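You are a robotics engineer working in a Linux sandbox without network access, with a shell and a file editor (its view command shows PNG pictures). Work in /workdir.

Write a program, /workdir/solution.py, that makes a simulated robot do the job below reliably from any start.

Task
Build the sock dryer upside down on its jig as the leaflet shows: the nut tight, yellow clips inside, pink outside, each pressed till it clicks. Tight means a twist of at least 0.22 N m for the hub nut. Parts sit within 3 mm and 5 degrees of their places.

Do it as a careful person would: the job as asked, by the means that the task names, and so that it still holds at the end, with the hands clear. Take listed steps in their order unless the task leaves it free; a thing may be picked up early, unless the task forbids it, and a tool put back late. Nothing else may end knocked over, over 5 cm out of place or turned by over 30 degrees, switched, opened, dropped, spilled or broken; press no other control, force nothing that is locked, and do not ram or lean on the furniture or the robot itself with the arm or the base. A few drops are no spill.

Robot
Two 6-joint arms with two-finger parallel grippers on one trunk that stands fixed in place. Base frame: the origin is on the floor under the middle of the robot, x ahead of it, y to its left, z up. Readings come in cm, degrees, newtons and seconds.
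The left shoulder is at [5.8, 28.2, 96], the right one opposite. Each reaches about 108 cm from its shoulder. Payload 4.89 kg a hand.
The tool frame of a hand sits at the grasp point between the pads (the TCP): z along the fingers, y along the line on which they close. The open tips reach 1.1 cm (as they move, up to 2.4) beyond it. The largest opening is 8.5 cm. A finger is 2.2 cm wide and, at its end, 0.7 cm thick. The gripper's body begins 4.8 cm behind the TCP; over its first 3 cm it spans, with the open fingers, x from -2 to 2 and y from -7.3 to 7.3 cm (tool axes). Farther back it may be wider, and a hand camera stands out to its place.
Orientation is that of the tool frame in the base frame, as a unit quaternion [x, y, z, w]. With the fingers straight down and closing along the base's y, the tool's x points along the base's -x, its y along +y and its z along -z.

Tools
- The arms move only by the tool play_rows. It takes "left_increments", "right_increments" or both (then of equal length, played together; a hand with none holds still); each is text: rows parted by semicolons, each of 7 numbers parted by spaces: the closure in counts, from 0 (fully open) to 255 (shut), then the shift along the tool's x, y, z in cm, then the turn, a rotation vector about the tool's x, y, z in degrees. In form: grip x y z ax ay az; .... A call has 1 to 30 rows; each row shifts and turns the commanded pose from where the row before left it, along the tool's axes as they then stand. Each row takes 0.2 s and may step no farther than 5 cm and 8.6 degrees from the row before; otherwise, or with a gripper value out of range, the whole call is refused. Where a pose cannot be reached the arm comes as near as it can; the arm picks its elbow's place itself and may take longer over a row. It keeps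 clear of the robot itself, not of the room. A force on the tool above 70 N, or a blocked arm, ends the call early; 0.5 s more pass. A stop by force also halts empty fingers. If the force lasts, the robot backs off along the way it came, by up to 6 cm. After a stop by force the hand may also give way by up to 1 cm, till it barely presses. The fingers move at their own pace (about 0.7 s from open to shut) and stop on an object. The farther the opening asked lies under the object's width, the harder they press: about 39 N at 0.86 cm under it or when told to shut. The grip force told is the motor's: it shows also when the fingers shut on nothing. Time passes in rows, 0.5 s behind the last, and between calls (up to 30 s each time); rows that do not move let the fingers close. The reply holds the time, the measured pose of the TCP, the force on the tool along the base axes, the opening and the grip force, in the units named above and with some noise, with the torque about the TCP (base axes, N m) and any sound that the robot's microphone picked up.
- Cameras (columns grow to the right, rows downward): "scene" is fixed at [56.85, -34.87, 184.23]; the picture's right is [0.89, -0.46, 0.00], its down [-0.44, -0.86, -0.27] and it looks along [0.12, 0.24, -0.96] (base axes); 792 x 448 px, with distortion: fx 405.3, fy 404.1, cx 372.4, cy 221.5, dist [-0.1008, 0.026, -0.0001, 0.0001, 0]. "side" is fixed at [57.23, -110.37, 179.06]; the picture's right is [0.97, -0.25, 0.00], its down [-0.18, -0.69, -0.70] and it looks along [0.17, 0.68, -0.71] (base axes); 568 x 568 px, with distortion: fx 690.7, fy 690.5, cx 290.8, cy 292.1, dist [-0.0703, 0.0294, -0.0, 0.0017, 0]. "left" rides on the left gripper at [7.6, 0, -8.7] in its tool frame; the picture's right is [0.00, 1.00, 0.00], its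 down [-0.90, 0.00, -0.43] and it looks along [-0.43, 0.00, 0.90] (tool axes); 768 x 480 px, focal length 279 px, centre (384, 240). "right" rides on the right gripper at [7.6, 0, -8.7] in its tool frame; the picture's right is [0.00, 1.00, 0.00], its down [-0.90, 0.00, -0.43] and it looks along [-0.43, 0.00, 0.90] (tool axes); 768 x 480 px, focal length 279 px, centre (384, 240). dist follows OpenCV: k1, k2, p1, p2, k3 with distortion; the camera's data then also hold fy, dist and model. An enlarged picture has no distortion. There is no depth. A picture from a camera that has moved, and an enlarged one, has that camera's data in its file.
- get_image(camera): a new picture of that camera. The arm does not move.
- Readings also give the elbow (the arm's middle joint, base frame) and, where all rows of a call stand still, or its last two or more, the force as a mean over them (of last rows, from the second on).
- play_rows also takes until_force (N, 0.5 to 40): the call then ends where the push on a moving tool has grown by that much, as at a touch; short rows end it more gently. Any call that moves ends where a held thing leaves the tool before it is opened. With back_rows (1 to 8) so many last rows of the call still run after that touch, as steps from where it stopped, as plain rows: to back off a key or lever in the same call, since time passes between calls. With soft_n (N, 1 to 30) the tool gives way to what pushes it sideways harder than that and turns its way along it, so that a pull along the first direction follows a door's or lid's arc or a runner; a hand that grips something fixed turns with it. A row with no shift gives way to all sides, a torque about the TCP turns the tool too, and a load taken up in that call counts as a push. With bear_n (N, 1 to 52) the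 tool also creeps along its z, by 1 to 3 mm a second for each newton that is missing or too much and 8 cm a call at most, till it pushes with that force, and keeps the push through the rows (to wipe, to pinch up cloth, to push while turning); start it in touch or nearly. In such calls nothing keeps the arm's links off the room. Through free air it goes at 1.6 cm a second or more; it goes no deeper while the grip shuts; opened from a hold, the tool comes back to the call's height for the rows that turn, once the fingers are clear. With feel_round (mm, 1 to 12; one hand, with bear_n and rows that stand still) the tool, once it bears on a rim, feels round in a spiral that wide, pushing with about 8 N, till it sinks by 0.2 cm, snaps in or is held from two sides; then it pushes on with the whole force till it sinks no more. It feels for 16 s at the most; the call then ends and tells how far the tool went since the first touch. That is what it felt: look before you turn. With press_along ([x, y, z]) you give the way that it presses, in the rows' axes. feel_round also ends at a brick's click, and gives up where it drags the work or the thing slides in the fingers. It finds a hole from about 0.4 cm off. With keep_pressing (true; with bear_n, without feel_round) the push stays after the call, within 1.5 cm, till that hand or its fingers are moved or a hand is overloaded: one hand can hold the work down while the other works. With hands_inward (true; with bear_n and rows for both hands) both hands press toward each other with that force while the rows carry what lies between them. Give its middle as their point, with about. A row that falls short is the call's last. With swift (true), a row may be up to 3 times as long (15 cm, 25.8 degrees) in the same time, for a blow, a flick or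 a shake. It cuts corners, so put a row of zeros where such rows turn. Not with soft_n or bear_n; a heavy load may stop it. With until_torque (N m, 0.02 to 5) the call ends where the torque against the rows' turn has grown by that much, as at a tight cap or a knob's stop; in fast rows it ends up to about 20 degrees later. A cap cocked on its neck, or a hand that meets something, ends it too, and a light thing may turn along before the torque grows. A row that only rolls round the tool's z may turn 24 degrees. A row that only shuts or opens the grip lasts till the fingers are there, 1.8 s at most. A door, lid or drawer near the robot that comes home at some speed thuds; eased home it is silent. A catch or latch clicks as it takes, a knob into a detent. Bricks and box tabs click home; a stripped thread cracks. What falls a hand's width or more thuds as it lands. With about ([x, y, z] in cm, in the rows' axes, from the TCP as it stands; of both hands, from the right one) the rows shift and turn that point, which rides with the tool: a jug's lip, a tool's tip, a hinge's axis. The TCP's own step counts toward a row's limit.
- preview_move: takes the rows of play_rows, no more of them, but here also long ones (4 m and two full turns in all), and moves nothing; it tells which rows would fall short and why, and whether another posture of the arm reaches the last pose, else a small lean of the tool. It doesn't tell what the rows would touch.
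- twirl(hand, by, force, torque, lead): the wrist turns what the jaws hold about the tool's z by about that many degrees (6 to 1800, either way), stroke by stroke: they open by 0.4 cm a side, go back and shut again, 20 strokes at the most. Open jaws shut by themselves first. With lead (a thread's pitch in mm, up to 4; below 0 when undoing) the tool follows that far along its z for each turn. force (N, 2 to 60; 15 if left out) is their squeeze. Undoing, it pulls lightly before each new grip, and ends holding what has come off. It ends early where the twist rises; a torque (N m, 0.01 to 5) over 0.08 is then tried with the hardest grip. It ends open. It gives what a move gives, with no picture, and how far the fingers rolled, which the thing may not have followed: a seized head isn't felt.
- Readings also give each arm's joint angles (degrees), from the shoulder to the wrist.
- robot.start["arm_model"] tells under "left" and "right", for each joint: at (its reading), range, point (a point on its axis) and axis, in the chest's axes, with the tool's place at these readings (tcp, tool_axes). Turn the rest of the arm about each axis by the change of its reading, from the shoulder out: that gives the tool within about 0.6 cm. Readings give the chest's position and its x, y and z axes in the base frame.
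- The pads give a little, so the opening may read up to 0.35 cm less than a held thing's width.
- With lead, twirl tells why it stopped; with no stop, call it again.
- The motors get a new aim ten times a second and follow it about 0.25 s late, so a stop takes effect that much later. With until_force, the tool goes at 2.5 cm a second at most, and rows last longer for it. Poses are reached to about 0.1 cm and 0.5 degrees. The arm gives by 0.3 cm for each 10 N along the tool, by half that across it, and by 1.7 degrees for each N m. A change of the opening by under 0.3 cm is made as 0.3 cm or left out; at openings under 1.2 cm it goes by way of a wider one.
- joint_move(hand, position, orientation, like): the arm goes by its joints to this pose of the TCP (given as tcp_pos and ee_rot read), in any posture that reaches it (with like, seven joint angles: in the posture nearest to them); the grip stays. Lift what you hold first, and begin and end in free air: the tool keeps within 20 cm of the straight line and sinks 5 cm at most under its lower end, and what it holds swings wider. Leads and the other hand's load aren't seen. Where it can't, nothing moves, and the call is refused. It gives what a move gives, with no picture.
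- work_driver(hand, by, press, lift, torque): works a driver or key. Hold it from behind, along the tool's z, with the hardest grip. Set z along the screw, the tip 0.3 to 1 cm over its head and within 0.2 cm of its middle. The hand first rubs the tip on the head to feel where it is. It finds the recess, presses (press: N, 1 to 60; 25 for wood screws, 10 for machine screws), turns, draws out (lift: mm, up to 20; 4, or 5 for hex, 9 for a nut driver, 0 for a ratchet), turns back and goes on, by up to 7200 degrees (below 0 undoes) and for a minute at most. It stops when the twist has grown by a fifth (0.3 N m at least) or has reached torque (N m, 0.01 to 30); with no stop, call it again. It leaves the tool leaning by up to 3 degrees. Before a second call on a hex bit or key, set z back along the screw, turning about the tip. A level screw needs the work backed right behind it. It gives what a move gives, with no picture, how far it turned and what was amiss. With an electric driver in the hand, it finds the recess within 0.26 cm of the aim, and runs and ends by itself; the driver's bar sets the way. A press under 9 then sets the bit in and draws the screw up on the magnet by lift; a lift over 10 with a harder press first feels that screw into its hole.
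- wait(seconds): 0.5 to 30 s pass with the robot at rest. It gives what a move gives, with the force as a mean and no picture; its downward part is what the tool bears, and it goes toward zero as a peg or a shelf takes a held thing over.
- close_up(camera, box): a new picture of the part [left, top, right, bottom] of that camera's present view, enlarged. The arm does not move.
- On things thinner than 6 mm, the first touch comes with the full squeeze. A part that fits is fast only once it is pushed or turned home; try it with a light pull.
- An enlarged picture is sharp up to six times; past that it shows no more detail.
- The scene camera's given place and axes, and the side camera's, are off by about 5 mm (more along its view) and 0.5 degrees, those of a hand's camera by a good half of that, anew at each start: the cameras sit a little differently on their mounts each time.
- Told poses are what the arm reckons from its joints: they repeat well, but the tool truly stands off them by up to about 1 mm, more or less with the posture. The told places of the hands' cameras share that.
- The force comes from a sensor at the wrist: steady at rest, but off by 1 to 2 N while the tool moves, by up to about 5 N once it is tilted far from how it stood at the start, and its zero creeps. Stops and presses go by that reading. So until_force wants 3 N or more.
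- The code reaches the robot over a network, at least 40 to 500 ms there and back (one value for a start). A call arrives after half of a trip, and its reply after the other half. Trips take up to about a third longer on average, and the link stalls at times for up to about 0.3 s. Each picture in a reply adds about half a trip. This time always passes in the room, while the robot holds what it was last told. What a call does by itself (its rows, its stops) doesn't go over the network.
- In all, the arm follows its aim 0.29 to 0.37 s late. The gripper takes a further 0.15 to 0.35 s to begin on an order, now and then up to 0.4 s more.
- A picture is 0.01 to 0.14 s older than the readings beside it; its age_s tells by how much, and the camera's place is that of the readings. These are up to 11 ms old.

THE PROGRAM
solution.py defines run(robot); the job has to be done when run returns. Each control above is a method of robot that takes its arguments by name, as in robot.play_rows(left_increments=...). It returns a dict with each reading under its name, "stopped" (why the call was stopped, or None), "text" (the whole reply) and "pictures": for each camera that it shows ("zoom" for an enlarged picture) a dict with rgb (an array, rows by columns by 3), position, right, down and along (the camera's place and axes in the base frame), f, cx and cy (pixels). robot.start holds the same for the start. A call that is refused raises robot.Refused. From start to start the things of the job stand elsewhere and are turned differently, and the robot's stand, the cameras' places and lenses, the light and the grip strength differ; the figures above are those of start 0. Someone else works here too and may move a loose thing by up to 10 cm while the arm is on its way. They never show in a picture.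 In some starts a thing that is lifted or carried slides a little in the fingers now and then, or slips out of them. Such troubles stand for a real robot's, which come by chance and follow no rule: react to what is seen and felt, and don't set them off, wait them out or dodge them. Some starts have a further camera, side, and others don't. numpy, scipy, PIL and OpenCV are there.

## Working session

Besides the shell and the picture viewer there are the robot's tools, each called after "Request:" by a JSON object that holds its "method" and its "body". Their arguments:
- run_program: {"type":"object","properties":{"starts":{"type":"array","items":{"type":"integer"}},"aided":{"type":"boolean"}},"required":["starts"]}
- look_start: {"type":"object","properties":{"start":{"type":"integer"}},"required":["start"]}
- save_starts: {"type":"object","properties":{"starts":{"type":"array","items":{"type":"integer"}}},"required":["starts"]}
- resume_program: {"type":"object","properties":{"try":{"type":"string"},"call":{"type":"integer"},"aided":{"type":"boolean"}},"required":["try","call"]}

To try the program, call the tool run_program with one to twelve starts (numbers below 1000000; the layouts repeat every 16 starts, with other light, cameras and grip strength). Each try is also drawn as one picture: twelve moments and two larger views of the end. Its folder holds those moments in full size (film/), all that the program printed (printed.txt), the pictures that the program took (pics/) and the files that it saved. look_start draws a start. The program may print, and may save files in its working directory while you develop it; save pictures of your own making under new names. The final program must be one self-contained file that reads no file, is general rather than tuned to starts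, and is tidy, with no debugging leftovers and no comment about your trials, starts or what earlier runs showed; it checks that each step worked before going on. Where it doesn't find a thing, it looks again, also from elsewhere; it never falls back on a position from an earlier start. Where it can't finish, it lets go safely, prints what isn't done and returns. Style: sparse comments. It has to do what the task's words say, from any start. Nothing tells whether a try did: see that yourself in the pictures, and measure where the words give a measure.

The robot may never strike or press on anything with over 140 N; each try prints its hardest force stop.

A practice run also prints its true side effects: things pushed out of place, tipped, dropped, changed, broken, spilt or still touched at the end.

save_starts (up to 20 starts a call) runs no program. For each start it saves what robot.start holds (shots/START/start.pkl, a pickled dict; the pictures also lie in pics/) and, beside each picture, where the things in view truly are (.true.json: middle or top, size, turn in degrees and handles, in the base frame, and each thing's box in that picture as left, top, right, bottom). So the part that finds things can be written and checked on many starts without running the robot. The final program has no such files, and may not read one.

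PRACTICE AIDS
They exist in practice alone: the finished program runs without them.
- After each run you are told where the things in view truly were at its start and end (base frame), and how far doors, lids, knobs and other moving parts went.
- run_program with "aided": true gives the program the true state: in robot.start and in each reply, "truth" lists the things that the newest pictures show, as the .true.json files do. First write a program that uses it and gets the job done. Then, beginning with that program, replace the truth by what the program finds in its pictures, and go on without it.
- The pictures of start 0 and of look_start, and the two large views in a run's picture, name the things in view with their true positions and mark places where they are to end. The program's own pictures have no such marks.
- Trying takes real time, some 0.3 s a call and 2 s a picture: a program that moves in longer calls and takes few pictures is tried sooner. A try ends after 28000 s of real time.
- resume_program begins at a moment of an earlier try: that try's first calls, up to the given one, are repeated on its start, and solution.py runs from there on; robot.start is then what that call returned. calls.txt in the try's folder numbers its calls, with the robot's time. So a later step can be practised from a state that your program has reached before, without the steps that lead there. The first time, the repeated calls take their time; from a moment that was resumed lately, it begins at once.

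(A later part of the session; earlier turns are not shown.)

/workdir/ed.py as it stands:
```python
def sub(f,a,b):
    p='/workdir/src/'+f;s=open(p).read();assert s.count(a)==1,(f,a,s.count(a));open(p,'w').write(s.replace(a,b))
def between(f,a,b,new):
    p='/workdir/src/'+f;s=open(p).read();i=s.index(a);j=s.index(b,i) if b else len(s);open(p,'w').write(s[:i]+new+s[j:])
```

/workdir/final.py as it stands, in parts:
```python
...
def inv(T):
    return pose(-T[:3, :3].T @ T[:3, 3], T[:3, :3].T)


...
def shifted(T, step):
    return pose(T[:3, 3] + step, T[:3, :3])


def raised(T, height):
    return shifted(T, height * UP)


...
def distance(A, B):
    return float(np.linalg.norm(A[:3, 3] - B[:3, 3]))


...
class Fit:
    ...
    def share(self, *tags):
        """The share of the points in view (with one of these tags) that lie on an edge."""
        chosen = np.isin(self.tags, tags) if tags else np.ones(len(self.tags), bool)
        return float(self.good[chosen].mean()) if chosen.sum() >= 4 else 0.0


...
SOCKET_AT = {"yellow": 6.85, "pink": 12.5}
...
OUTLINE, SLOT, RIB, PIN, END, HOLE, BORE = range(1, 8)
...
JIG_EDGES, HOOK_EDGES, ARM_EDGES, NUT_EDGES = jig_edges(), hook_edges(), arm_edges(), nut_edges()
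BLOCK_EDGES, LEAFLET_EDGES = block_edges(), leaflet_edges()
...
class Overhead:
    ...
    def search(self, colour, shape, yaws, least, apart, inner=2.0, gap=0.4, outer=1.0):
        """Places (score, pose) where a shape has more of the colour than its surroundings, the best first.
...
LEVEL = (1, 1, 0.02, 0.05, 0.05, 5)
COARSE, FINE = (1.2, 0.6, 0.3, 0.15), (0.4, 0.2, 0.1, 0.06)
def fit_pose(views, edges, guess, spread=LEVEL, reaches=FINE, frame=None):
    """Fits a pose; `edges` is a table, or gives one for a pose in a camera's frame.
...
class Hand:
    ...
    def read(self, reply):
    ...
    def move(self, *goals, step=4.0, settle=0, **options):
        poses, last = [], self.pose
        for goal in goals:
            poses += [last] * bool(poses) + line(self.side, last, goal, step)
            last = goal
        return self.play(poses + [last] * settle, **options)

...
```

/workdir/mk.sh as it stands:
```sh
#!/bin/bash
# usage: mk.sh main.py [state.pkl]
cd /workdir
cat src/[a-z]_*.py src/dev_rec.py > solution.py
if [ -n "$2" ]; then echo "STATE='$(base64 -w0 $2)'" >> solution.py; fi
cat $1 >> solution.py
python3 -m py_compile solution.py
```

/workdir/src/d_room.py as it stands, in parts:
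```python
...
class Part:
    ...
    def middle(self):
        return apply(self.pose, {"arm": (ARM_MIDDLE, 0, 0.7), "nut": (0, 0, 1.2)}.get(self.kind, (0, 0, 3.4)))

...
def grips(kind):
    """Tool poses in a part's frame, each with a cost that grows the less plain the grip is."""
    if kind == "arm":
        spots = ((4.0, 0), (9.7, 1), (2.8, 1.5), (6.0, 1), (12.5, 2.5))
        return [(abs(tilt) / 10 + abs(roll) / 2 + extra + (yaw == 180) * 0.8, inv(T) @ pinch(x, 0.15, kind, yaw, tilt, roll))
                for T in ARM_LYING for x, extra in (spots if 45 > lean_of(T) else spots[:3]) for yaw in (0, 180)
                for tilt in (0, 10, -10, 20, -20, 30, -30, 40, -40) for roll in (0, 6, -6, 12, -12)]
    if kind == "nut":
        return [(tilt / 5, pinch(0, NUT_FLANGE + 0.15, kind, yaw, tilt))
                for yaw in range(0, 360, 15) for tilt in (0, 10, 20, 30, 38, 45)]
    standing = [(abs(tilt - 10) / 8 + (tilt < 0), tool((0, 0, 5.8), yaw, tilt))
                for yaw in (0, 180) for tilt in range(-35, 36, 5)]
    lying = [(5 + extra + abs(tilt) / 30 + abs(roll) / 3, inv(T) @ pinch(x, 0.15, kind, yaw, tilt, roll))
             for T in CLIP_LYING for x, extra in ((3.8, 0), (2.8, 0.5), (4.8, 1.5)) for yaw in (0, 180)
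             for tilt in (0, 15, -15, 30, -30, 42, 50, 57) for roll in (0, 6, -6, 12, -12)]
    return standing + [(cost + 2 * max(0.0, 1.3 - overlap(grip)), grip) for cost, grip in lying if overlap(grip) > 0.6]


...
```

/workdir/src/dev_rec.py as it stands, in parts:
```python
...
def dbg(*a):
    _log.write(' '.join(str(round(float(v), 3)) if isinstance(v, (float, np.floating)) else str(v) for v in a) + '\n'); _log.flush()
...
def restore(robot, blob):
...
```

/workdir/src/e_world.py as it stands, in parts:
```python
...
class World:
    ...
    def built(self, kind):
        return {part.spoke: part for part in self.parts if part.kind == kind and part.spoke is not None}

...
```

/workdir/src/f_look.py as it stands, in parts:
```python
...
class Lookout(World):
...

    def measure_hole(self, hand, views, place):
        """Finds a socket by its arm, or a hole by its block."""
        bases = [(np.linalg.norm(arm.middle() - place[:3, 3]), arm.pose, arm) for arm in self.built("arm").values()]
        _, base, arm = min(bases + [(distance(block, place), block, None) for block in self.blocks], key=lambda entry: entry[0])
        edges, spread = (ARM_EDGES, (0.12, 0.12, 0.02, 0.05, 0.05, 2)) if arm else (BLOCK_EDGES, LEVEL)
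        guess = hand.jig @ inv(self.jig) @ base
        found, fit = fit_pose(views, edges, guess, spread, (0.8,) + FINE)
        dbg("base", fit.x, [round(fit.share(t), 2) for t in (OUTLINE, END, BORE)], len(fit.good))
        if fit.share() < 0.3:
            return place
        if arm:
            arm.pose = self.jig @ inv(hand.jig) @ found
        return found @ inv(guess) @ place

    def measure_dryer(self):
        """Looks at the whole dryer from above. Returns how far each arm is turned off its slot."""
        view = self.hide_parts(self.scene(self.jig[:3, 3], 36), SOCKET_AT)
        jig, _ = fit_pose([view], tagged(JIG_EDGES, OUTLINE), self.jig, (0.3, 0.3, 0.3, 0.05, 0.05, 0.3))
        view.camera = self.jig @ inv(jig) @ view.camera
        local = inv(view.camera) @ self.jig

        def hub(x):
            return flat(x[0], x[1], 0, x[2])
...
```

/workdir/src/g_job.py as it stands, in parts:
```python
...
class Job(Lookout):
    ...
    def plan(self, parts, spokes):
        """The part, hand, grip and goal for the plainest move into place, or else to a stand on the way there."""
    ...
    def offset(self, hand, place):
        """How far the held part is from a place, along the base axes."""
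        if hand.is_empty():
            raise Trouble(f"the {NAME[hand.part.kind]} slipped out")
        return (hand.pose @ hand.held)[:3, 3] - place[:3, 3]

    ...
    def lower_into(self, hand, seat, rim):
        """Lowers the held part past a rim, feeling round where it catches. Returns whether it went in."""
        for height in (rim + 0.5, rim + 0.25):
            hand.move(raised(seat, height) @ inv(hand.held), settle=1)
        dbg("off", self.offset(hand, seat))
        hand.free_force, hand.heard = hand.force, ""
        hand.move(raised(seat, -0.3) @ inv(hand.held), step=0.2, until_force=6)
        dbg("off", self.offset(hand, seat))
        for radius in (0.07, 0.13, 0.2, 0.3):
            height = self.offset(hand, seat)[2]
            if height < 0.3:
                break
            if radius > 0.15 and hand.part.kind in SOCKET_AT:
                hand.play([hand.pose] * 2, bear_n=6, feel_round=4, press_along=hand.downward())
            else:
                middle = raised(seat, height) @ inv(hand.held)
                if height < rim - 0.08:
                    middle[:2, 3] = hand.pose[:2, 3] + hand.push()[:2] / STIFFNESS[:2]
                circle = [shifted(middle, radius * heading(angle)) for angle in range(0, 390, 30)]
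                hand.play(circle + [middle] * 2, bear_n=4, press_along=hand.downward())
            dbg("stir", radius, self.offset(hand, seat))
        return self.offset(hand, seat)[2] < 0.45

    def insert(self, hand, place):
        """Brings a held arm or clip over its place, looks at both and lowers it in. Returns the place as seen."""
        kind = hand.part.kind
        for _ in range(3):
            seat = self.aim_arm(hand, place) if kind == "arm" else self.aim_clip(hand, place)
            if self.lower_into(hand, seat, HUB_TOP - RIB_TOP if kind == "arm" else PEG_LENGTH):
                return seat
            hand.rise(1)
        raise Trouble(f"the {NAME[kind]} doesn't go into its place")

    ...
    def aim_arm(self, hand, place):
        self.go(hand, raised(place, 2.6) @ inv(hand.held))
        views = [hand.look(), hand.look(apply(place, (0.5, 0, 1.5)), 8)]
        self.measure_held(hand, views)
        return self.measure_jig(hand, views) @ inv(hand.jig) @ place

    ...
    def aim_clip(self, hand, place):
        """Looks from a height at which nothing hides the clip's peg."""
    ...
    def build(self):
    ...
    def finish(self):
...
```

View /workdir/v/s.png

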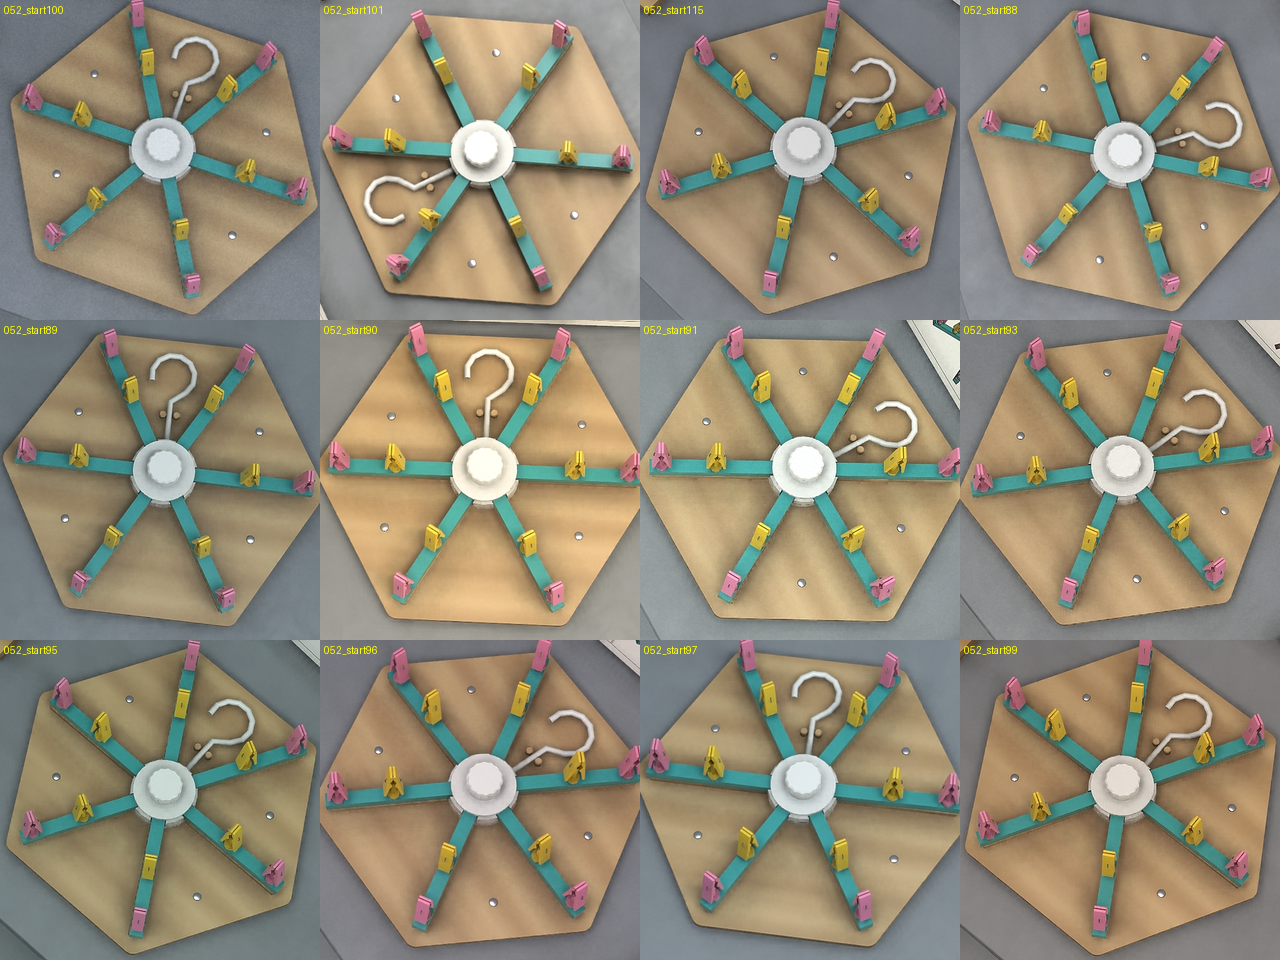

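```bash
cd /workdir; python3 - <<'E'
import glob,re
import numpy as np
R=[]
for f in sorted(glob.glob('runs/04[7-9]*_start*/log.txt')+glob.glob('runs/05*_start*/log.txt')):
    L=open(f).read().split('\n'); last=None; slid=False; plan='';seq=[]
    for i,l in enumerate(L):
        if l.startswith('plan'): plan=l; slid=False; seq=[]
        if l.startswith('SLID'): slid=True
        if l.startswith(('off','stir')):
            v=[float(x) for x in re.search(r'\[(.*)\]',l).group(1).split()]; last=(l.split('[')[0],v); seq.append(round(v[2],2))
        if l.startswith('pressed') and last:
            R.append((np.hypot(*last[1][:2]),f.split('/')[1],plan.split()[1],plan.split(',')[-1],last,slid,seq,l)); last=None
d=np.array([r[0] for r in R]); print(len(d),np.percentile(d,[50,90,95,99]))
for r in sorted(R,key=lambda r:-r[0])[:14]: print(round(r[0],2),*r[1:])
print('slid cases');
for r in R:
    if r[5]: print(round(r[0],2),*r[1:])
h=np.array([r[4][1][2] for r in R if not r[5]]); print(np.percentile(h,[1,10,50,90,99]))
E
```

```text
432 [0.05505904 0.10497855 0.12489517 0.21653712]
0.42 052_start93 yellow  90) ('stir 0.2 ', [-0.353, 0.229, -0.208]) True [1.23, 0.62, 0.62, 0.47, -0.21] pressed [-2.5 -0.5 15.4] 0.13 heard: snap
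0.41 050_start77 yellow  30) ('stir 0.2 ', [-0.229, 0.338, 0.165]) False [1.23, 0.94, 0.92, 0.4, 0.17] pressed [-2.2  1.6 22.2] 0.12 heard: snap
0.28 047_start36 pink  30) ('stir 0.2 ', [-0.142, 0.239, 0.257]) False [1.22, 0.96, 0.95, 0.38, 0.26] pressed [-3.4 -2.  15.8] 0.15 heard: snap
0.25 047_start38 pink  -30) ('stir 0.2 ', [0.173, 0.179, 0.149]) False [1.32, 1.03, 1.03, 0.57, 0.15] pressed [-8.2  3.9 17. ] 0.09 heard: snap
0.22 050_start85 pink  -150) ('stir 0.2 ', [0.003, 0.219, 0.171]) False [1.22, 0.89, 0.93, 0.93, 0.17] pressed [-2.8  0.3 30.2] 0.12 heard: snap
0.21 052_start96 yellow  30) ('stir 0.07 ', [0.202, 0.061, 0.047]) True [1.25, 0.56, 0.05] pressed [-2.4  1.8 19.4] 0.46 heard: snap
0.16 052_start101 pink  90) ('stir 0.07 ', [0.104, -0.121, 0.155]) False [1.23, 1.0, 0.15] pressed [-1.3 -3.  19.1] 0.13 heard: snap
0.16 052_start91 pink  150) ('stir 0.13 ', [0.158, 0.0, 0.131]) False [1.31, 1.03, 0.85, 0.13] pressed [-1.2 -0.6 17.3] 0.13 heard: snap
0.15 047_start42 pink  90) ('stir 0.13 ', [0.136, -0.073, 0.158]) False [1.2, 0.98, 0.89, 0.16] pressed [-0.9 -1.6 26. ] 0.12 heard: snap
0.14 047_start62 pink  150) ('off ', [0.08, -0.119, 0.152]) False [1.27, 0.15] pressed [-1.8 -2.6 23.7] 0.14 heard: snap
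0.14 047_start40 pink  -90) ('stir 0.13 ', [0.119, 0.078, 0.156]) False [1.24, 0.9, 0.86, 0.16] pressed [-2.3 -0.2 17.9] 0.13 heard: snap
0.14 052_start99 pink  -90) ('stir 0.07 ', [0.134, -0.037, 0.168]) False [1.24, 0.92, 0.17] pressed [-1.3 -1.8 18.5] 0.11 heard: snap
0.14 047_start62 yellow  90) ('stir 0.07 ', [0.021, -0.135, 0.119]) False [1.27, 0.84, 0.12] pressed [-4.3  2.7 29.8] 0.13 heard: snap
0.14 052_start99 yellow  -150) ('stir 0.07 ', [0.111, -0.077, 0.146]) False [1.27, 0.82, 0.15] pressed [-2.2  1.3 21.9] 0.13 heard: snap
slid cases
0.02 047_start61 yellow  30) ('stir 0.07 ', [-0.015, 0.012, 0.05]) True [1.28, 0.76, 0.05] pressed [-2.3  1.7 21.2] 0.11 heard: snap
0.04 050_start77 yellow  -30) ('off ', [0.042, -0.007, -0.024]) True [1.23, -0.02] pressed [ 0.2 -0.3 12.8] 0.12 heard: snap
0.07 050_start80 yellow  -30) ('off ', [0.0, -0.068, 0.124]) True [1.29, 0.12] pressed [-0.8  0.4 21.1] 0.15 heard: snap
0.12 050_start84 yellow  30) ('stir 0.13 ', [0.111, 0.056, -0.261]) True [1.29, 0.57, 0.42, -0.26] pressed [-2.8  1.6 24.3] 0.14 heard: snap
0.06 050_start84 yellow  -90) ('stir 0.07 ', [0.028, -0.058, -0.215]) True [1.21, 0.41, -0.21] pressed [-3.4  2.2 27.5] 0.13 heard: snap
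0.04 052_start100 yellow  30) ('stir 0.07 ', [0.03, -0.019, -0.132]) True [1.25, 0.57, -0.13] pressed [-3.9  0.5 14. ] 0.22 heard: snap
0.04 052_start100 yellow  -150) ('off ', [0.03, -0.026, 0.138]) True [1.27, 0.14] pressed [-3.4  3.  20.8] 0.12 heard: snap
0.05 052_start115 yellow  90) ('off ', [0.037, 0.034, 0.212]) True [1.23, 0.21] pressed [-2.5  1.  24.8] 0.16 heard: snap
0.06 052_start91 yellow  -150) ('stir 0.07 ', [-0.037, -0.044, 0.101]) True [1.23, 0.79, 0.1] pressed [-2.3  2.3 21.3] 0.13 heard: snap
0.05 052_start91 pink  30) ('stir 0.07 ', [-0.001, -0.045, 0.135]) True [1.27, 0.86, 0.14] pressed [-1.9  0.3 20.2] 0.13 heard: snap
0.42 052_start93 yellow  90) ('stir 0.2 ', [-0.353, 0.229, -0.208]) True [1.23, 0.62, 0.62, 0.47, -0.21] pressed [-2.5 -0.5 15.4] 0.13 heard: snap
0.07 052_start95 yellow  150) ('off ', [0.053, -0.043, -0.114]) True [1.33, -0.11] pressed [-4.3  1.9 19.7] 0.12 heard: snap
0.21 052_start96 yellow  30) ('stir 0.07 ', [0.202, 0.061, 0.047]) True [1.25, 0.56, 0.05] pressed [-2.4  1.8 19.4] 0.46 heard: snap
0.06 052_start96 yellow  90) ('stir 0.07 ', [-0.049, 0.033, -0.269]) True [1.17, 0.52, -0.27] pressed [-2.  0. 27.] 0.14 heard: snap
[0.03621 0.091   0.143   0.1983  0.25428]
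```

```bash
cd /workdir; n=$(grep -n "^TROUBLE" runs/052_start97/log.txt | head -1 | cut -d: -f1); sed -n "$((n-78)),$((n+45))p" runs/052_start97/log.txt | grep -v "get_image\|close_up" | cut -c1-165
```

```text
   #62 play_ r t 114.7 [96.59, -12.75, 89.41] F [-0.8, 2.0, -2.1] M [-0.18, -0.23, -0.16] w 2.36 0.0  
locate arm [(array([ 98.389, -17.374]), 69, [0.94, 1.0, 0.25, 0.05]), (array([103.068,  -5.239]), -111, [0.94, 1.0, 1.0, 0.7])]
collars 1 [0.3  0.05 0.19 0.15]
plan arm 6.793 right (array([5.163, 0.   , 2.702]), array([-0.766,  0.   ,  0.643]), array([-0.643,  0.   , -0.766]), array([81.234,  2.116, 75.602]), 150)
   #64 play_ r t 120.6 [101.29, -10.13, 79.68] F [1.0, 3.2, -0.5] M [-0.27, 0.11, -0.07] w 2.36 0.1  
measure arm [ 0.028 -0.113  0.009  0.003 -0.001  0.239] 0.991 116 
   #66 play_ r t 122.1 [101.39, -10.0, 79.34] F [1.3, 3.4, -0.2] M [-0.3, 0.16, -0.03] w 2.36 0.1  
   #67 play_ r t 124.0 [101.3, -10.18, 76.74] F [0.7, 2.5, 2.0] M [-0.28, 0.11, -0.09] w 2.36 0.0 {'until_force': 5} 
measure arm [-0.008 -0.022  0.013  0.007 -0.003  0.022] 0.935 124 
   #69 play_ r t 126.0 [101.29, -10.17, 76.76] F [-0.3, 3.0, 3.2] M [-0.37, 0.2, -0.11] w 1.4 39.9  
   #70 play_ r t 127.2 [101.24, -10.18, 78.1] F [1.0, 3.3, -1.0] M [-0.24, 0.11, -0.11] w 1.4 39.6  
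held arm [-0.186  0.024  0.09   0.03   1.018  0.255] 0.769 91 
slid 0.772 92 [-0.168  0.024  0.142] [0.028 0.941 0.248] 
   #72 play_ r t 134.7 [82.94, 1.16, 84.04] F [-1.1, 1.1, -2.1] M [-0.12, -0.26, -0.05] w 1.4 40.0  
   #73 play_ r t 137.9 [76.81, 5.02, 81.08] F [-1.6, 0.5, -2.7] M [-0.15, -0.34, 0.08] w 1.4 39.4  
held arm [ 0.02   0.     0.039 -0.22   0.026 -0.111] 0.858 148 
slid 0.864 154 [ 0.027 -0.    -0.022] [-0.188  0.926 -0.114] 
jig [-0.048 -0.073  0.002  0.056  0.007  0.141] [0.37, 0.53, 0.88, 0.53]
   #76 play_ r t 140.3 [76.95, 4.59, 79.97] F [-1.5, 1.0, -2.6] M [-0.18, -0.33, 0.05] w 1.4 39.7  
   #77 play_ r t 141.5 [76.61, 4.64, 79.63] F [-1.5, 1.0, -2.1] M [-0.18, -0.29, 0.04] w 1.4 39.9  
off [-0.039 -0.066  1.383]
   #78 play_ r t 143.3 [76.66, 4.77, 79.41] F [-0.8, 0.7, -0.8] M [-0.22, -0.34, 0.02] w 1.4 40.1 {'until_force': 6} ["stopped in row 5 (right hand): the force on th
off [0.017 0.055 1.183]
   #79 play_ r t 147.1 [76.65, 4.65, 79.4] F [-0.7, 0.5, 3.3] M [-0.35, -0.63, 0.03] w 1.4 40.1 {'bear_n': 4, 'press_along': [-0.629, 0.001, 0.778]} 
stir 0.07 [ 0.028 -0.045  1.19 ]
   #80 play_ r t 151.0 [76.66, 4.66, 79.4] F [-0.2, 0.5, 3.6] M [-0.31, -0.63, 0.09] w 1.4 39.6 {'bear_n': 4, 'press_along': [-0.631, -0.005, 0.776]} 
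stir 0.13 [ 0.023 -0.049  1.178]
   #81 play_ r t 154.8 [76.64, 4.68, 79.43] F [-0.1, 1.2, 3.8] M [-0.35, -0.61, 0.08] w 1.4 40.4 {'bear_n': 4, 'press_along': [-0.629, -0.002, 0.777]} 
stir 0.2 [-0.01  -0.017  1.173]
   #82 play_ r t 158.7 [76.83, 4.7, 79.32] F [2.9, -1.0, 2.2] M [-0.28, -0.61, 0.12] w 1.4 39.8 {'bear_n': 4, 'press_along': [-0.624, -0.002, 0.781]} 
stir 0.3 [0.18  0.003 1.063]
   #83 play_ r t 159.7 [76.57, 4.74, 80.06] F [-1.2, 0.4, -1.9] M [-0.1, -0.25, 0.05] w 1.4 39.8  
   #84 play_ r t 161.4 [76.74, 4.76, 80.88] F [-1.8, 0.4, -2.4] M [-0.12, -0.36, 0.08] w 1.4 39.4  
held arm [-0.018 -0.001  0.006  0.101 -0.061  0.012] 0.864 147 
slid 0.863 153 [-0.009 -0.002 -0.1  ] [-0.038  1.385 -0.011] 
jig [-0.084 -0.013  0.003  0.042 -0.035 -0.266] [0.55, 0.46, 0.81, 0.56]
   #87 play_ r t 163.9 [76.82, 4.79, 79.87] F [-1.1, 1.0, -2.4] M [-0.19, -0.31, 0.02] w 1.4 40.0  
   #88 play_ r t 165.1 [76.65, 4.76, 79.69] F [-1.6, 0.6, -2.1] M [-0.14, -0.31, 0.1] w 1.4 40.0  
off [ 0.017 -0.073  1.444]
   #89 play_ r t 166.9 [76.67, 4.79, 79.33] F [-1.3, 0.9, -1.8] M [-0.19, -0.3, 0.04] w 1.4 39.8 {'until_force': 6} ["stopped in row 5 (right hand): the force on the
off [ 0.061 -0.058  1.142]
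   #90 play_ r t 170.8 [76.59, 4.83, 79.33] F [-0.3, 0.5, 4.4] M [-0.36, -0.64, 0.09] w 1.4 40.0 {'bear_n': 4, 'press_along': [-0.634, -0.003, 0.774]} 
stir 0.07 [-0.001  0.021  1.132]
   #91 play_ r t 174.7 [76.67, 4.77, 79.37] F [-0.5, 0.9, 3.0] M [-0.34, -0.63, 0.1] w 1.4 40.0 {'bear_n': 4, 'press_along': [-0.632, 0.001, 0.775]} 
stir 0.13 [ 0.066 -0.027  1.137]
   #92 play_ r t 178.5 [76.59, 4.82, 79.35] F [-0.5, 0.3, 3.1] M [-0.28, -0.6, 0.11] w 1.4 40.0 {'bear_n': 4, 'press_along': [-0.627, 0.001, 0.779]} 
stir 0.2 [-0.014  0.023  1.117]
   #93 play_ r t 182.3 [76.79, 4.76, 79.32] F [4.3, -0.8, 2.2] M [-0.31, -0.69, 0.17] w 1.4 39.7 {'bear_n': 4, 'press_along': [-0.627, 0.001, 0.779]} 
stir 0.3 [ 0.163 -0.057  1.069]
   #94 play_ r t 183.4 [76.56, 4.81, 80.01] F [-1.9, 0.7, -2.5] M [-0.15, -0.38, 0.06] w 1.4 40.0  
   #95 play_ r t 185.0 [76.69, 4.81, 80.86] F [-1.6, 0.8, -2.2] M [-0.16, -0.31, 0.04] w 1.4 40.0  
held arm [ 0.024 -0.006  0.003 -0.061  1.095 -0.124] 0.859 149 
slid 0.862 152 [ 0.024 -0.005 -0.031] [-0.188  1.541 -0.104] 
jig [-0.093 -0.002  0.001  0.036 -0.024 -0.297] [0.5, 0.37, 0.85, 0.56]
   #98 play_ r t 187.4 [76.91, 4.74, 79.99] F [-1.3, 0.4, -1.9] M [-0.11, -0.25, 0.08] w 1.4 39.7  
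   #99 play_ r t 188.6 [76.7, 4.8, 79.55] F [-1.9, 0.4, -2.2] M [-0.11, -0.35, 0.1] w 1.4 39.9  
off [0.056 0.    1.31 ]
   #100 play_ r t 190.3 [76.67, 4.78, 79.37] F [-1.9, 0.7, -0.6] M [-0.15, -0.41, 0.11] w 1.4 39.7 {'until_force': 6} ["stopped in row 5 (right hand): the force on t
off [ 0.057 -0.01   1.174]
   #101 play_ r t 194.2 [76.7, 4.79, 79.4] F [-2.4, 0.0, 3.4] M [-0.26, -0.52, 0.04] w 1.4 39.7 {'bear_n': 4, 'press_along': [-0.62, -0.0, 0.784]} 
stir 0.07 [ 0.058 -0.011  1.164]
   #102 play_ r t 198.0 [76.67, 4.76, 79.39] F [-0.6, 0.2, 3.4] M [-0.27, -0.58, 0.11] w 1.4 40.3 {'bear_n': 4, 'press_along': [-0.614, -0.001, 0.789]} 
stir 0.13 [ 0.033 -0.041  1.163]
   #103 play_ r t 201.9 [76.66, 4.82, 79.4] F [-0.6, -0.5, 2.8] M [-0.3, -0.65, 0.06] w 1.4 39.6 {'bear_n': 4, 'press_along': [-0.616, -0.0, 0.788]} 
stir 0.2 [0.009 0.015 1.153]
   #104 play_ r t 205.7 [76.82, 4.71, 79.33] F [4.5, -1.3, 2.4] M [-0.28, -0.73, 0.18] w 1.4 40.5 {'bear_n': 4, 'press_along': [-0.613, -0.003, 0.79]} 
stir 0.3 [ 0.178 -0.091  1.094]
   #105 play_ r t 206.8 [76.54, 4.84, 80.05] F [-1.4, 0.4, -2.2] M [-0.09, -0.3, 0.06] w 1.4 40.0  
TROUBLE the arm doesn't go into its place
   #106 wait r t 208.1 [76.55, 4.83, 80.04] F [-1.4, 0.2, -2.4] M [-0.1, -0.3, 0.07] w 1.4 40.4 {'seconds': 0.5} 
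   #107 wait r t 209.3 [76.55, 4.83, 80.04] F [-1.0, 0.2, -2.6] M [-0.11, -0.27, 0.05] w 1.4 39.1 {'seconds': 0.5} 
   #108 play_ r t 216.3 [73.62, -14.07, 83.65] F [0.4, 1.6, -0.6] M [-0.17, 0.07, -0.06] w 1.4 39.6  
   #109 play_ r t 219.2 [72.92, -18.75, 80.58] F [0.8, 2.8, 0.5] M [-0.33, 0.1, 0.01] w 1.4 39.9  
   #110 play_ r t 221.9 [72.97, -18.73, 76.8] F [1.4, 2.1, 2.1] M [-0.2, 0.15, 0.03] w 1.4 39.7 {'until_force': 4} ["stopped in row 2 (right hand): the force on the 
   #111 play_ r t 223.4 [72.96, -18.73, 76.79] F [1.4, 2.3, 0.4] M [-0.25, 0.16, 0.05] w 2.36 0.1  
   #112 play_ r t 224.9 [72.89, -18.73, 80.75] F [0.7, 2.1, 0.2] M [-0.22, 0.11, -0.01] w 2.36 0.1  
checkpoint 112
   #113 play_ r t 229.8 [76.23, -18.92, 88.99] F [-0.4, -0.2, -0.4] M [0.03, -0.06, -0.01] w 2.36 0.1  
spots arm [ 72.994 -19.993  74.   ] [array([ 72.75, -20.  ,  75.5 ])]
   #115 play_ r t 234.5 [73.49, -20.79, 90.55] F [-0.1, -0.3, -0.5] M [0.05, -0.03, -0.01] w 2.36 0.0  
   #117 play_ r t 238.7 [72.04, -20.41, 90.56] F [0.2, -0.5, -0.2] M [0.08, 0.02, -0.02] w 2.36 0.1  
   #119 play_ r t 242.9 [72.86, -18.95, 90.4] F [-0.4, -0.8, -0.8] M [0.13, -0.09, -0.02] w 2.36 0.0  
inspect arm [ 72.75 -20.    75.5 ] (array([[  0.002,  -1.   ,   0.014,  72.779],
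       [ -1.   ,  -0.002,   0.004, -13.49 ],
       [ -0.004,  -0.014,  -1.   ,  75.287]]), 0.8344907407407407, 864, '')
collars -1 [0.23 0.06 0.18 0.13 0.13 0.11 0.14 0.17 0.08 0.36 0.02 0.52]
settled [-0.     0.    -0.087] 
   #121 play_ r t 251.4 [40.12, -37.79, 104.18] F [-0.2, 0.0, -0.7] M [0.0, -0.03, -0.01] w 2.36 0.1  
plan arm 4.136 left (array([4.   , 0.   , 2.559]), array([-1.,  0.,  0.]), array([ 0.,  0., -1.]), array([83.359,  3.315, 75.602]), 90)
   #123 play_ l t 258.9 [72.8, -17.46, 79.58] F [0.7, -0.2, 0.4] M [-0.02, 0.11, -0.01] w 2.36 0.1  
measure arm [ 0.168  0.004 -0.006  0.014 -0.     0.151] 0.954 174 
   #125 play_ l t 260.2 [72.91, -17.56, 79.07] F [0.8, -0.1, 0.6] M [-0.01, 0.1, 0.03] w 2.36 0.0  
   #126 play_ l t 262.1 [72.93, -17.48, 76.55] F [0.8, -0.1, 0.5] M [-0.03, 0.09, 0.0] w 2.36 0.1 {'until_force': 5} 
   #127 play_ l t 263.8 [72.94, -17.48, 76.55] F [0.6, 0.2, 0.6] M [-0.05, 0.09, 0.0] w 1.4 39.6  
   #128 play_ l t 265.0 [72.95, -17.47, 78.01] F [0.8, -0.2, -0.5] M [0.0, 0.1, 0.0] w 1.4 39.4  
held arm [ 0.044  0.063  0.073 -0.043  0.14   0.034] 0.982 109 
   #130 play_ l t 271.9 [83.49, 7.16, 80.73] F [0.6, -0.4, 0.0] M [0.0, 0.08, 0.03] w 1.4 39.6  
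held arm [ 0.008 -0.015  0.018  0.356 -0.289 -0.066] 0.945 165 
jig [-0.052  0.006  0.003 -0.01  -0.064 -0.226] [0.86, 0.43, 0.78, 0.52]
   #133 play_ l t 273.9 [83.25, 7.23, 79.68] F [0.4, -0.2, 0.0] M [0.0, 0.04, 0.02] w 1.4 39.9  
   #134 play_ l t 275.1 [83.37, 7.26, 79.47] F [0.7, -0.4, 0.2] M [0.02, 0.08, 0.01] w 1.4 39.3  
off [-0.001 -0.005  1.392]
   #135 play_ l t 276.9 [83.4, 7.24, 79.18] F [1.0, -0.1, 1.1] M [-0.02, 0.14, 0.02] w 1.4 39.5 {'until_force': 6} ["stopped in row 5 (left hand): the force on the t
off [ 0.021 -0.036  1.119]
   #136 play_ l t 280.7 [83.38, 7.3, 78.13] F [0.6, 0.9, 4.3] M [-0.03, 0.15, 0.01] w 1.4 39.7 {'bear_n': 4, 'press_along': [-0.003, 0.014, 1.0]} 
```

```bash
cd /workdir; cp -r src src_bak11; cat > /tmp/e.py <<'E'
from ed import *
sub('g_job.py','''            if radius > 0.15 and hand.part.kind in SOCKET_AT:
''','''            if radius > 0.15 and is_clip and height > rim - 0.25:
''')
sub('g_job.py','''        for height in (rim + 0.5, rim + 0.25):
            hand.move(raised(seat, height) @ inv(hand.held), settle=1)
        dbg("off"''','''        is_clip = hand.part.kind in SOCKET_AT
        for height in (rim + 0.5, rim + 0.25):
            hand.move(raised(seat, height) @ inv(hand.held), settle=1)
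        dbg("off"''')
sub('g_job.py','''        return self.offset(hand, seat)[2] < 0.45
''','''        x, y, height = self.offset(hand, seat)
        return "snap" in hand.heard or height < 0.45 and not (is_clip and np.hypot(x, y) > 0.27)
''')
sub('g_job.py','''"""Lowers the held part past a rim, feeling round where it catches. Returns whether it went in."""''','''"""Lowers the held part past a rim, feeling round where it catches. Returns whether it went in squarely."""''')
sub('g_job.py','''            seat = self.aim_arm(hand, place) if kind == "arm" else self.aim_clip(hand, place)
''','''            if kind == "arm":
                seat = self.aim_arm(hand, place)
            else:
                seat = place = self.aim_clip(hand, place)
''')
between('f_look.py','    def measure_hole(','    def measure_dryer(','''    def measure_hole(self, hand, views, place):
        """Finds a socket by its arm, or a hole by its block, and notes where that is now."""
        bases = [(np.linalg.norm(arm.middle() - place[:3, 3]), arm.pose, ARM_EDGES, (0.12, 0.12, 0.02, 0.05, 0.05, 2))
                 for arm in self.built("arm").values()]
        bases += [(distance(block, place), block, BLOCK_EDGES, LEVEL) for block in self.blocks]
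        _, base, edges, spread = min(bases, key=lambda entry: entry[0])
        guess = hand.jig @ inv(self.jig) @ base
        found, fit = fit_pose(views, edges, guess, spread, (0.8,) + FINE)
        dbg("base", fit.x, [round(fit.share(t), 2) for t in (OUTLINE, END, BORE)], len(fit.good))
        if fit.share() < 0.3:
            return place
        base[:] = self.jig @ inv(hand.jig) @ found
        return found @ inv(guess) @ place

''')
E
PYTHONPATH=. python3 /tmp/e.py; grep -n "def lower_into" -A42 src/g_job.py; ls runs/052_start93/state_* | tr '\n' ' '; n=$(grep -n "^TROUBLE the pink clip isn't" runs/052_start91/log.txt | head -1 | cut -d: -f1); sed -n "$((n-32)),$((n+3))p" runs/052_start91/log.txt | grep -v "get_image\|close_up" | cut -c1-165
```

```text
197:    def lower_into(self, hand, seat, rim):
198-        """Lowers the held part past a rim, feeling round where it catches. Returns whether it went in squarely."""
199-        is_clip = hand.part.kind in SOCKET_AT
200-        for height in (rim + 0.5, rim + 0.25):
201-            hand.move(raised(seat, height) @ inv(hand.held), settle=1)
202-        dbg("off", self.offset(hand, seat))
203-        hand.free_force, hand.heard = hand.force, ""
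204-        hand.move(raised(seat, -0.3) @ inv(hand.held), step=0.2, until_force=6)
205-        dbg("off", self.offset(hand, seat))
206-        for radius in (0.07, 0.13, 0.2, 0.3):
207-            height = self.offset(hand, seat)[2]
208-            if height < 0.3:
209-                break
210-            if radius > 0.15 and is_clip and height > rim - 0.25:
211-                hand.play([hand.pose] * 2, bear_n=6, feel_round=4, press_along=hand.downward())
212-            else:
213-                middle = raised(seat, height) @ inv(hand.held)
214-                if height < rim - 0.08:
215-                    middle[:2, 3] = hand.pose[:2, 3] + hand.push()[:2] / STIFFNESS[:2]
216-                circle = [shifted(middle, radius * heading(angle)) for angle in range(0, 390, 30)]
217-                hand.play(circle + [middle] * 2, bear_n=4, press_along=hand.downward())
218-            dbg("stir", radius, self.offset(hand, seat))
219-        x, y, height = self.offset(hand, seat)
220-        return "snap" in hand.heard or height < 0.45 and not (is_clip and np.hypot(x, y) > 0.27)
221-
222-    def insert(self, hand, place):
223-        """Brings a held arm or clip over its place, looks at both and lowers it in. Returns the place as seen."""
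224-        kind = hand.part.kind
225-        for _ in range(3):
226-            if kind == "arm":
227-                seat = self.aim_arm(hand, place)
228-            else:
229-                seat = place = self.aim_clip(hand, place)
230-            if self.lower_into(hand, seat, HUB_TOP - RIB_TOP if kind == "arm" else PEG_LENGTH):
231-                return seat
232-            hand.rise(1)
233-        raise Trouble(f"the {NAME[kind]} doesn't go into its place")
234-
235-    # ---- arms
236-
237-    def add_arm(self):
238-        part, hand, grip, (place, spoke) = self.next_move("arm", [spoke for spoke in SPOKES if spoke not in self.built("arm")])
239-        self.pick(hand, part, grip)
runs/052_start93/state_103.pkl runs/052_start93/state_123.pkl runs/052_start93/state_142.pkl runs/052_start93/state_160.pkl runs/052_start93/state_167.pkl runs/052_start93/state_174.pkl runs/052_start93/state_187.pkl runs/052_start93/state_196.pkl runs/052_start93/state_206.pkl runs/052_start93/state_216.pkl runs/052_start93/state_22.pkl runs/052_start93/state_225.pkl runs/052_start93/state_227.pkl runs/052_start93/state_245.pkl runs/052_start93/state_263.pkl runs/052_start93/state_284.pkl runs/052_start93/state_303.pkl runs/052_start93/state_321.pkl runs/052_start93/state_341.pkl runs/052_start93/state_362.pkl runs/052_start93/state_383.pkl runs/052_start93/state_403.pkl runs/052_start93/state_424.pkl runs/052_start93/state_43.pkl runs/052_start93/state_445.pkl runs/052_start93/state_466.pkl runs/052_start93/state_476.pkl runs/052_start93/state_485.pkl runs/052_start93/state_487.pkl runs/052_start93/state_63.pkl runs/052_start93/state_82.pkl plan pink 8.978 right (array([-0.   ,  2.197,  4.705]), array([-0.   ,  0.5  , -0.866]), array([ 0.   , -0.866, -0.5  ]), array([ 79.999, -29.794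,  74.599]), None)
   #454 play_ r t 933.0 [72.36, -31.7, 81.5] F [1.3, -0.6, -1.4] M [-0.01, 0.15, -0.07] w 2.81 0.2  
measure pink [ 0.022  0.164  0.009 -0.002  0.001 -0.176] 0.674 193 
   #456 play_ r t 934.1 [72.5, -31.66, 81.1] F [1.4, -0.3, -1.5] M [-0.05, 0.15, -0.08] w 2.81 0.0  
   #457 play_ r t 936.7 [72.36, -31.45, 76.83] F [0.8, -0.5, -1.7] M [-0.04, 0.09, -0.03] w 2.81 0.0 {'until_force': 5} 
   #458 play_ r t 938.2 [72.36, -31.45, 76.84] F [0.8, -0.6, -1.6] M [-0.01, 0.09, -0.03] w 1.64 41.2  
   #459 play_ r t 939.4 [72.36, -31.46, 78.32] F [1.4, -0.9, -1.9] M [0.01, 0.15, -0.1] w 1.64 40.5  
   #460 play_ r t 944.9 [77.77, -29.79, 81.29] F [0.6, -0.2, -0.7] M [0.02, -0.05, 0.06] w 1.64 40.8  
held pink [-0.141  0.051 -0.149  0.32   1.362 -0.19 ] 0.721 172 
slid 0.76 171 [-0.169  0.051 -0.184] [ 0.358 -0.413 -0.362] 
base [-0.155 -0.111 -0.01   0.067 -0.051  0.065] [0.9, 0.0, 0.94] 312
   #463 play_ r t 946.8 [78.05, -30.06, 80.93] F [0.6, -0.4, -0.9] M [0.04, -0.06, 0.08] w 1.64 40.6  
   #464 play_ r t 948.0 [78.03, -29.92, 80.69] F [0.6, -0.6, -0.8] M [0.05, -0.06, 0.1] w 1.64 40.7  
off [0.031 0.1   1.245]
   #465 play_ r t 949.5 [77.99, -29.93, 80.47] F [1.2, -0.8, 0.6] M [0.07, 0.0, 0.13] w 1.64 40.9 {'until_force': 6} ["stopped in row 5 (right hand): the force on th
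off [0.021 0.073 1.038]
   #466 play_ r t 953.3 [77.99, -30.06, 80.47] F [0.6, -0.1, 3.8] M [0.03, -0.13, 0.06] w 1.64 40.8 {'bear_n': 4, 'press_along': [0.878, 0.003, 0.478]} 
stir 0.07 [ 0.021 -0.059  1.038]
   #467 play_ r t 957.1 [77.99, -29.95, 80.46] F [0.9, 0.3, 3.6] M [0.01, -0.12, 0.02] w 1.64 40.9 {'bear_n': 4, 'press_along': [0.878, 0.004, 0.478]} 
stir 0.13 [-0.001  0.04   1.019]
   #468 play_ r t 974.1 [77.8, -29.73, 80.47] F [-2.5, -3.7, 5.6] M [-0.12, -0.11, 0.0] w 1.56 40.9 {'bear_n': 6, 'feel_round': 4, 'press_along': [0.876, 0.007, 0.48
stir 0.2 [-0.212  0.199  1.02 ]
   #469 play_ r t 987.5 [77.38, -29.89, 79.82] F [0.4, 0.2, 0.7] M [0.05, -0.15, 0.06] w 1.51 40.9 {'bear_n': 6, 'feel_round': 4, 'press_along': [0.874, 0.009, 0.486
stir 0.3 [-0.581  0.208  0.394]
   #470 play_ r t 989.1 [77.37, -29.9, 79.82] F [0.5, -0.5, -1.2] M [0.06, -0.12, 0.09] w 2.76 0.1  
   #471 play_ r t 990.9 [77.34, -29.9, 84.58] F [0.2, -0.2, -1.0] M [0.03, -0.13, 0.04] w 2.76 0.0  
measure pink [ 0.288  0.035  0.003 -0.16  -0.148  0.629] 0.042 165 
TROUBLE the pink clip isn't where it was
   #473 wait r t 992.1 [77.34, -29.9, 84.58] F [0.3, -0.7, -1.2] M [0.07, -0.15, 0.1] w 2.76 0.0 {'seconds': 0.5} 
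   #474 wait r t 993.2 [77.34, -29.9, 84.58] F [0.5, -0.5, -0.9] M [0.06, -0.1, 0.09] w 2.76 0.0 {'seconds': 0.5} 
checkpoint 474
```

```bash
cd /workdir; cat > t10.py <<'E'
def main(robot):
    job=restore(robot,STATE)
    orig=job.lower_into; seen=set()
    def low(hand,seat,rim):
        ok=orig(hand,seat,rim)
        if id(hand.part) not in seen:
            seen.add(id(hand.part))
            hand.move(shifted(hand.pose,(0.45 if len(seen)%2 else -0.45)*seat[:3,1]),step=0.1,settle=1)
            dbg('forced drag',job.offset(hand,seat))
            return False
        return ok
    job.lower_into=low
    job.build();job.finish()
E
./mk.sh t10.py runs/052_start93/state_227.pkl
```

```text
(no output)
```

Request:
{"method": "resume_program", "body": {"try": "052_start93", "call": 227}}

```text
start 93: the program ran to its end; ended at 548 s after 27 calls; force stops 0; side effects: none; picture: runs/053_start93/film.png
truly, at the start (base frame, cm): dryer arm middle [68.4, 17.0, 74.7], turned 173.0 degrees; dryer arm middle [73.1, -52.5, 74.7], turned -118.0 degrees; dryer arm middle [90.8, 9.5, 74.7], turned -19.0 degrees; dryer arm middle [58.9, -5.2, 74.7], turned 98.0 degrees; dryer arm middle [69.6, 27.9, 74.7], turned 72.0 degrees; dryer arm middle [97.9, -31.1, 74.7], turned 24.0 degrees; hub nut middle [85.8, 42.1, 75.2], turned 159.0 degrees; yellow sock clip middle [80.0, 33.0, 78.0], turned -90.0 degrees; yellow sock clip middle [80.0, 27.5, 78.0], turned -90.0 degrees; yellow sock clip middle [80.0, 22.0, 78.0], turned -90.0 degrees; yellow sock clip middle [85.6, 33.0, 78.0], turned -90.0 degrees; yellow sock clip middle [85.6, 27.5, 78.0], turned -90.0 degrees; yellow sock clip middle [85.6, 22.0, 78.0], turned -90.0 degrees; pink sock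 clip middle [80.0, -30.0, 78.0], turned -90.0 degrees; pink sock clip middle [80.0, -35.5, 78.0], turned -90.0 degrees; pink sock clip middle [80.0, -41.0, 78.0], turned -90.0 degrees
truly, at the end (base frame, cm): dryer arm middle [70.7, 0.3, 76.3], turned 151.0 degrees; dryer arm middle [70.7, -8.4, 76.3], turned -150.0 degrees; dryer arm middle [85.9, -8.4, 76.3], turned -30.0 degrees; dryer arm middle [78.3, -12.8, 76.3], turned -90.0 degrees; dryer arm middle [85.7, 0.8, 76.3], turned 34.0 degrees; dryer arm middle [78.1, 4.8, 76.3], turned 91.0 degrees; hub nut middle [78.3, -3.9, 78.0], turned -150.0 degrees; yellow sock clip middle [80.0, 33.0, 78.0], turned -90.0 degrees; yellow sock clip middle [80.0, 27.5, 78.0], turned -90.0 degrees; yellow sock clip middle [80.0, 22.0, 78.0], turned -90.0 degrees; yellow sock clip middle [85.6, 33.0, 78.0], turned -90.0 degrees; yellow sock clip middle [85.6, 27.5, 78.0], turned -90.0 degrees; yellow sock clip middle [86.0, 1.0, 79.4], turned -146.0 degrees; pink sock clip middle [80.0, -30.0, 78.0], turned -90.0 degrees; pink sock clip middle [80.0, -35.5, 78.0], turned -90.0 degrees; pink sock clip middle [80.0, -41.0, 78.0], turned -90.0 degrees
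 "solution.py", line 2186, in main
    job.build();job.finish()
    ~~~~~~~~~^^
  File "solution.py", line 2096, in build
    except (Trouble, ValueError, self.robot.Refused) as trouble:
                                 ^^^^^^^^^^^^^^^^^^
AttributeError: 'NoneType' object has no attribute 'Refused'
```

```bash
cd /workdir; cat > t10.py <<'E'
def main(robot):
    job=restore(robot,STATE)
    orig=Job.lower_into; seen=set()
    def low(job,hand,seat,rim):
        ok=orig(job,hand,seat,rim)
        if id(hand.part) not in seen:
            seen.add(id(hand.part))
            hand.move(shifted(hand.pose,(0.45 if len(seen)%2 else -0.45)*seat[:3,1]),step=0.1,settle=1)
            dbg('forced drag',job.offset(hand,seat))
            return False
        return ok
    Job.lower_into=low
    job.build();job.finish()
E
./mk.sh t10.py runs/052_start93/state_227.pkl
```

```text
(no output)
```

Request:
{"method": "resume_program", "body": {"try": "052_start93", "call": 227}}

```text
start 93: the program ran to its end; ended at 1156 s after 399 calls; force stops 0; side effects: none; picture: runs/054_start93/film.png
truly, at the start (base frame, cm): dryer arm middle [68.4, 17.0, 74.7], turned 173.0 degrees; dryer arm middle [73.1, -52.5, 74.7], turned -118.0 degrees; dryer arm middle [90.8, 9.5, 74.7], turned -19.0 degrees; dryer arm middle [58.9, -5.2, 74.7], turned 98.0 degrees; dryer arm middle [69.6, 27.9, 74.7], turned 72.0 degrees; dryer arm middle [97.9, -31.1, 74.7], turned 24.0 degrees; hub nut middle [85.8, 42.1, 75.2], turned 159.0 degrees; yellow sock clip middle [80.0, 33.0, 78.0], turned -90.0 degrees; yellow sock clip middle [80.0, 27.5, 78.0], turned -90.0 degrees; yellow sock clip middle [80.0, 22.0, 78.0], turned -90.0 degrees; yellow sock clip middle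 [85.6, 33.0, 78.0], turned -90.0 degrees; yellow sock clip middle [85.6, 27.5, 78.0], turned -90.0 degrees; yellow sock clip middle [85.6, 22.0, 78.0], turned -90.0 degrees; pink sock clip middle [80.0, -30.0, 78.0], turned -90.0 degrees; pink sock clip middle [80.0, -35.5, 78.0], turned -90.0 degrees; pink sock clip middle [80.0, -41.0, 78.0], turned -90.0 degrees
truly, at the end (base frame, cm): dryer arm middle [70.7, 0.5, 76.3], turned 150.0 degrees; dryer arm middle [70.6, -8.3, 76.3], turned -151.0 degrees; dryer arm middle [85.8, -8.3, 76.3], turned -30.0 degrees; dryer arm middle [78.2, -12.7, 76.3], turned -90.0 degrees; dryer arm middle [85.9, 0.3, 76.3], turned 29.0 degrees; dryer arm middle [78.2, 4.9, 76.3], turned 90.0 degrees; hub nut middle [78.3, -4.0, 78.0], turned -150.0 degrees; yellow sock clip middle [70.4, 0.6, 79.4], turned 150.0 degrees; yellow sock clip middle [78.2, 5.2, 79.4], turned -90.0 degrees; yellow sock clip middle [86.1, -8.5, 79.4], turned 150.0 degrees; yellow sock clip middle [70.3, -8.5, 79.4], turned 29.0 degrees; yellow sock clip middle [78.2, -13.0, 79.4], turned 90.0 degrees; yellow sock clip middle [86.2, 0.5, 79.4], turned -150.0 degrees; pink sock clip middle [90.9, -11.3, 79.4], turned 150.0 degrees; pink sock clip middle [78.3, -18.6, 79.4], turned 91.0 degrees; pink sock clip middle [65.5, 3.4, 79.4], turned -30.0 degrees
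The dryer is built.
```

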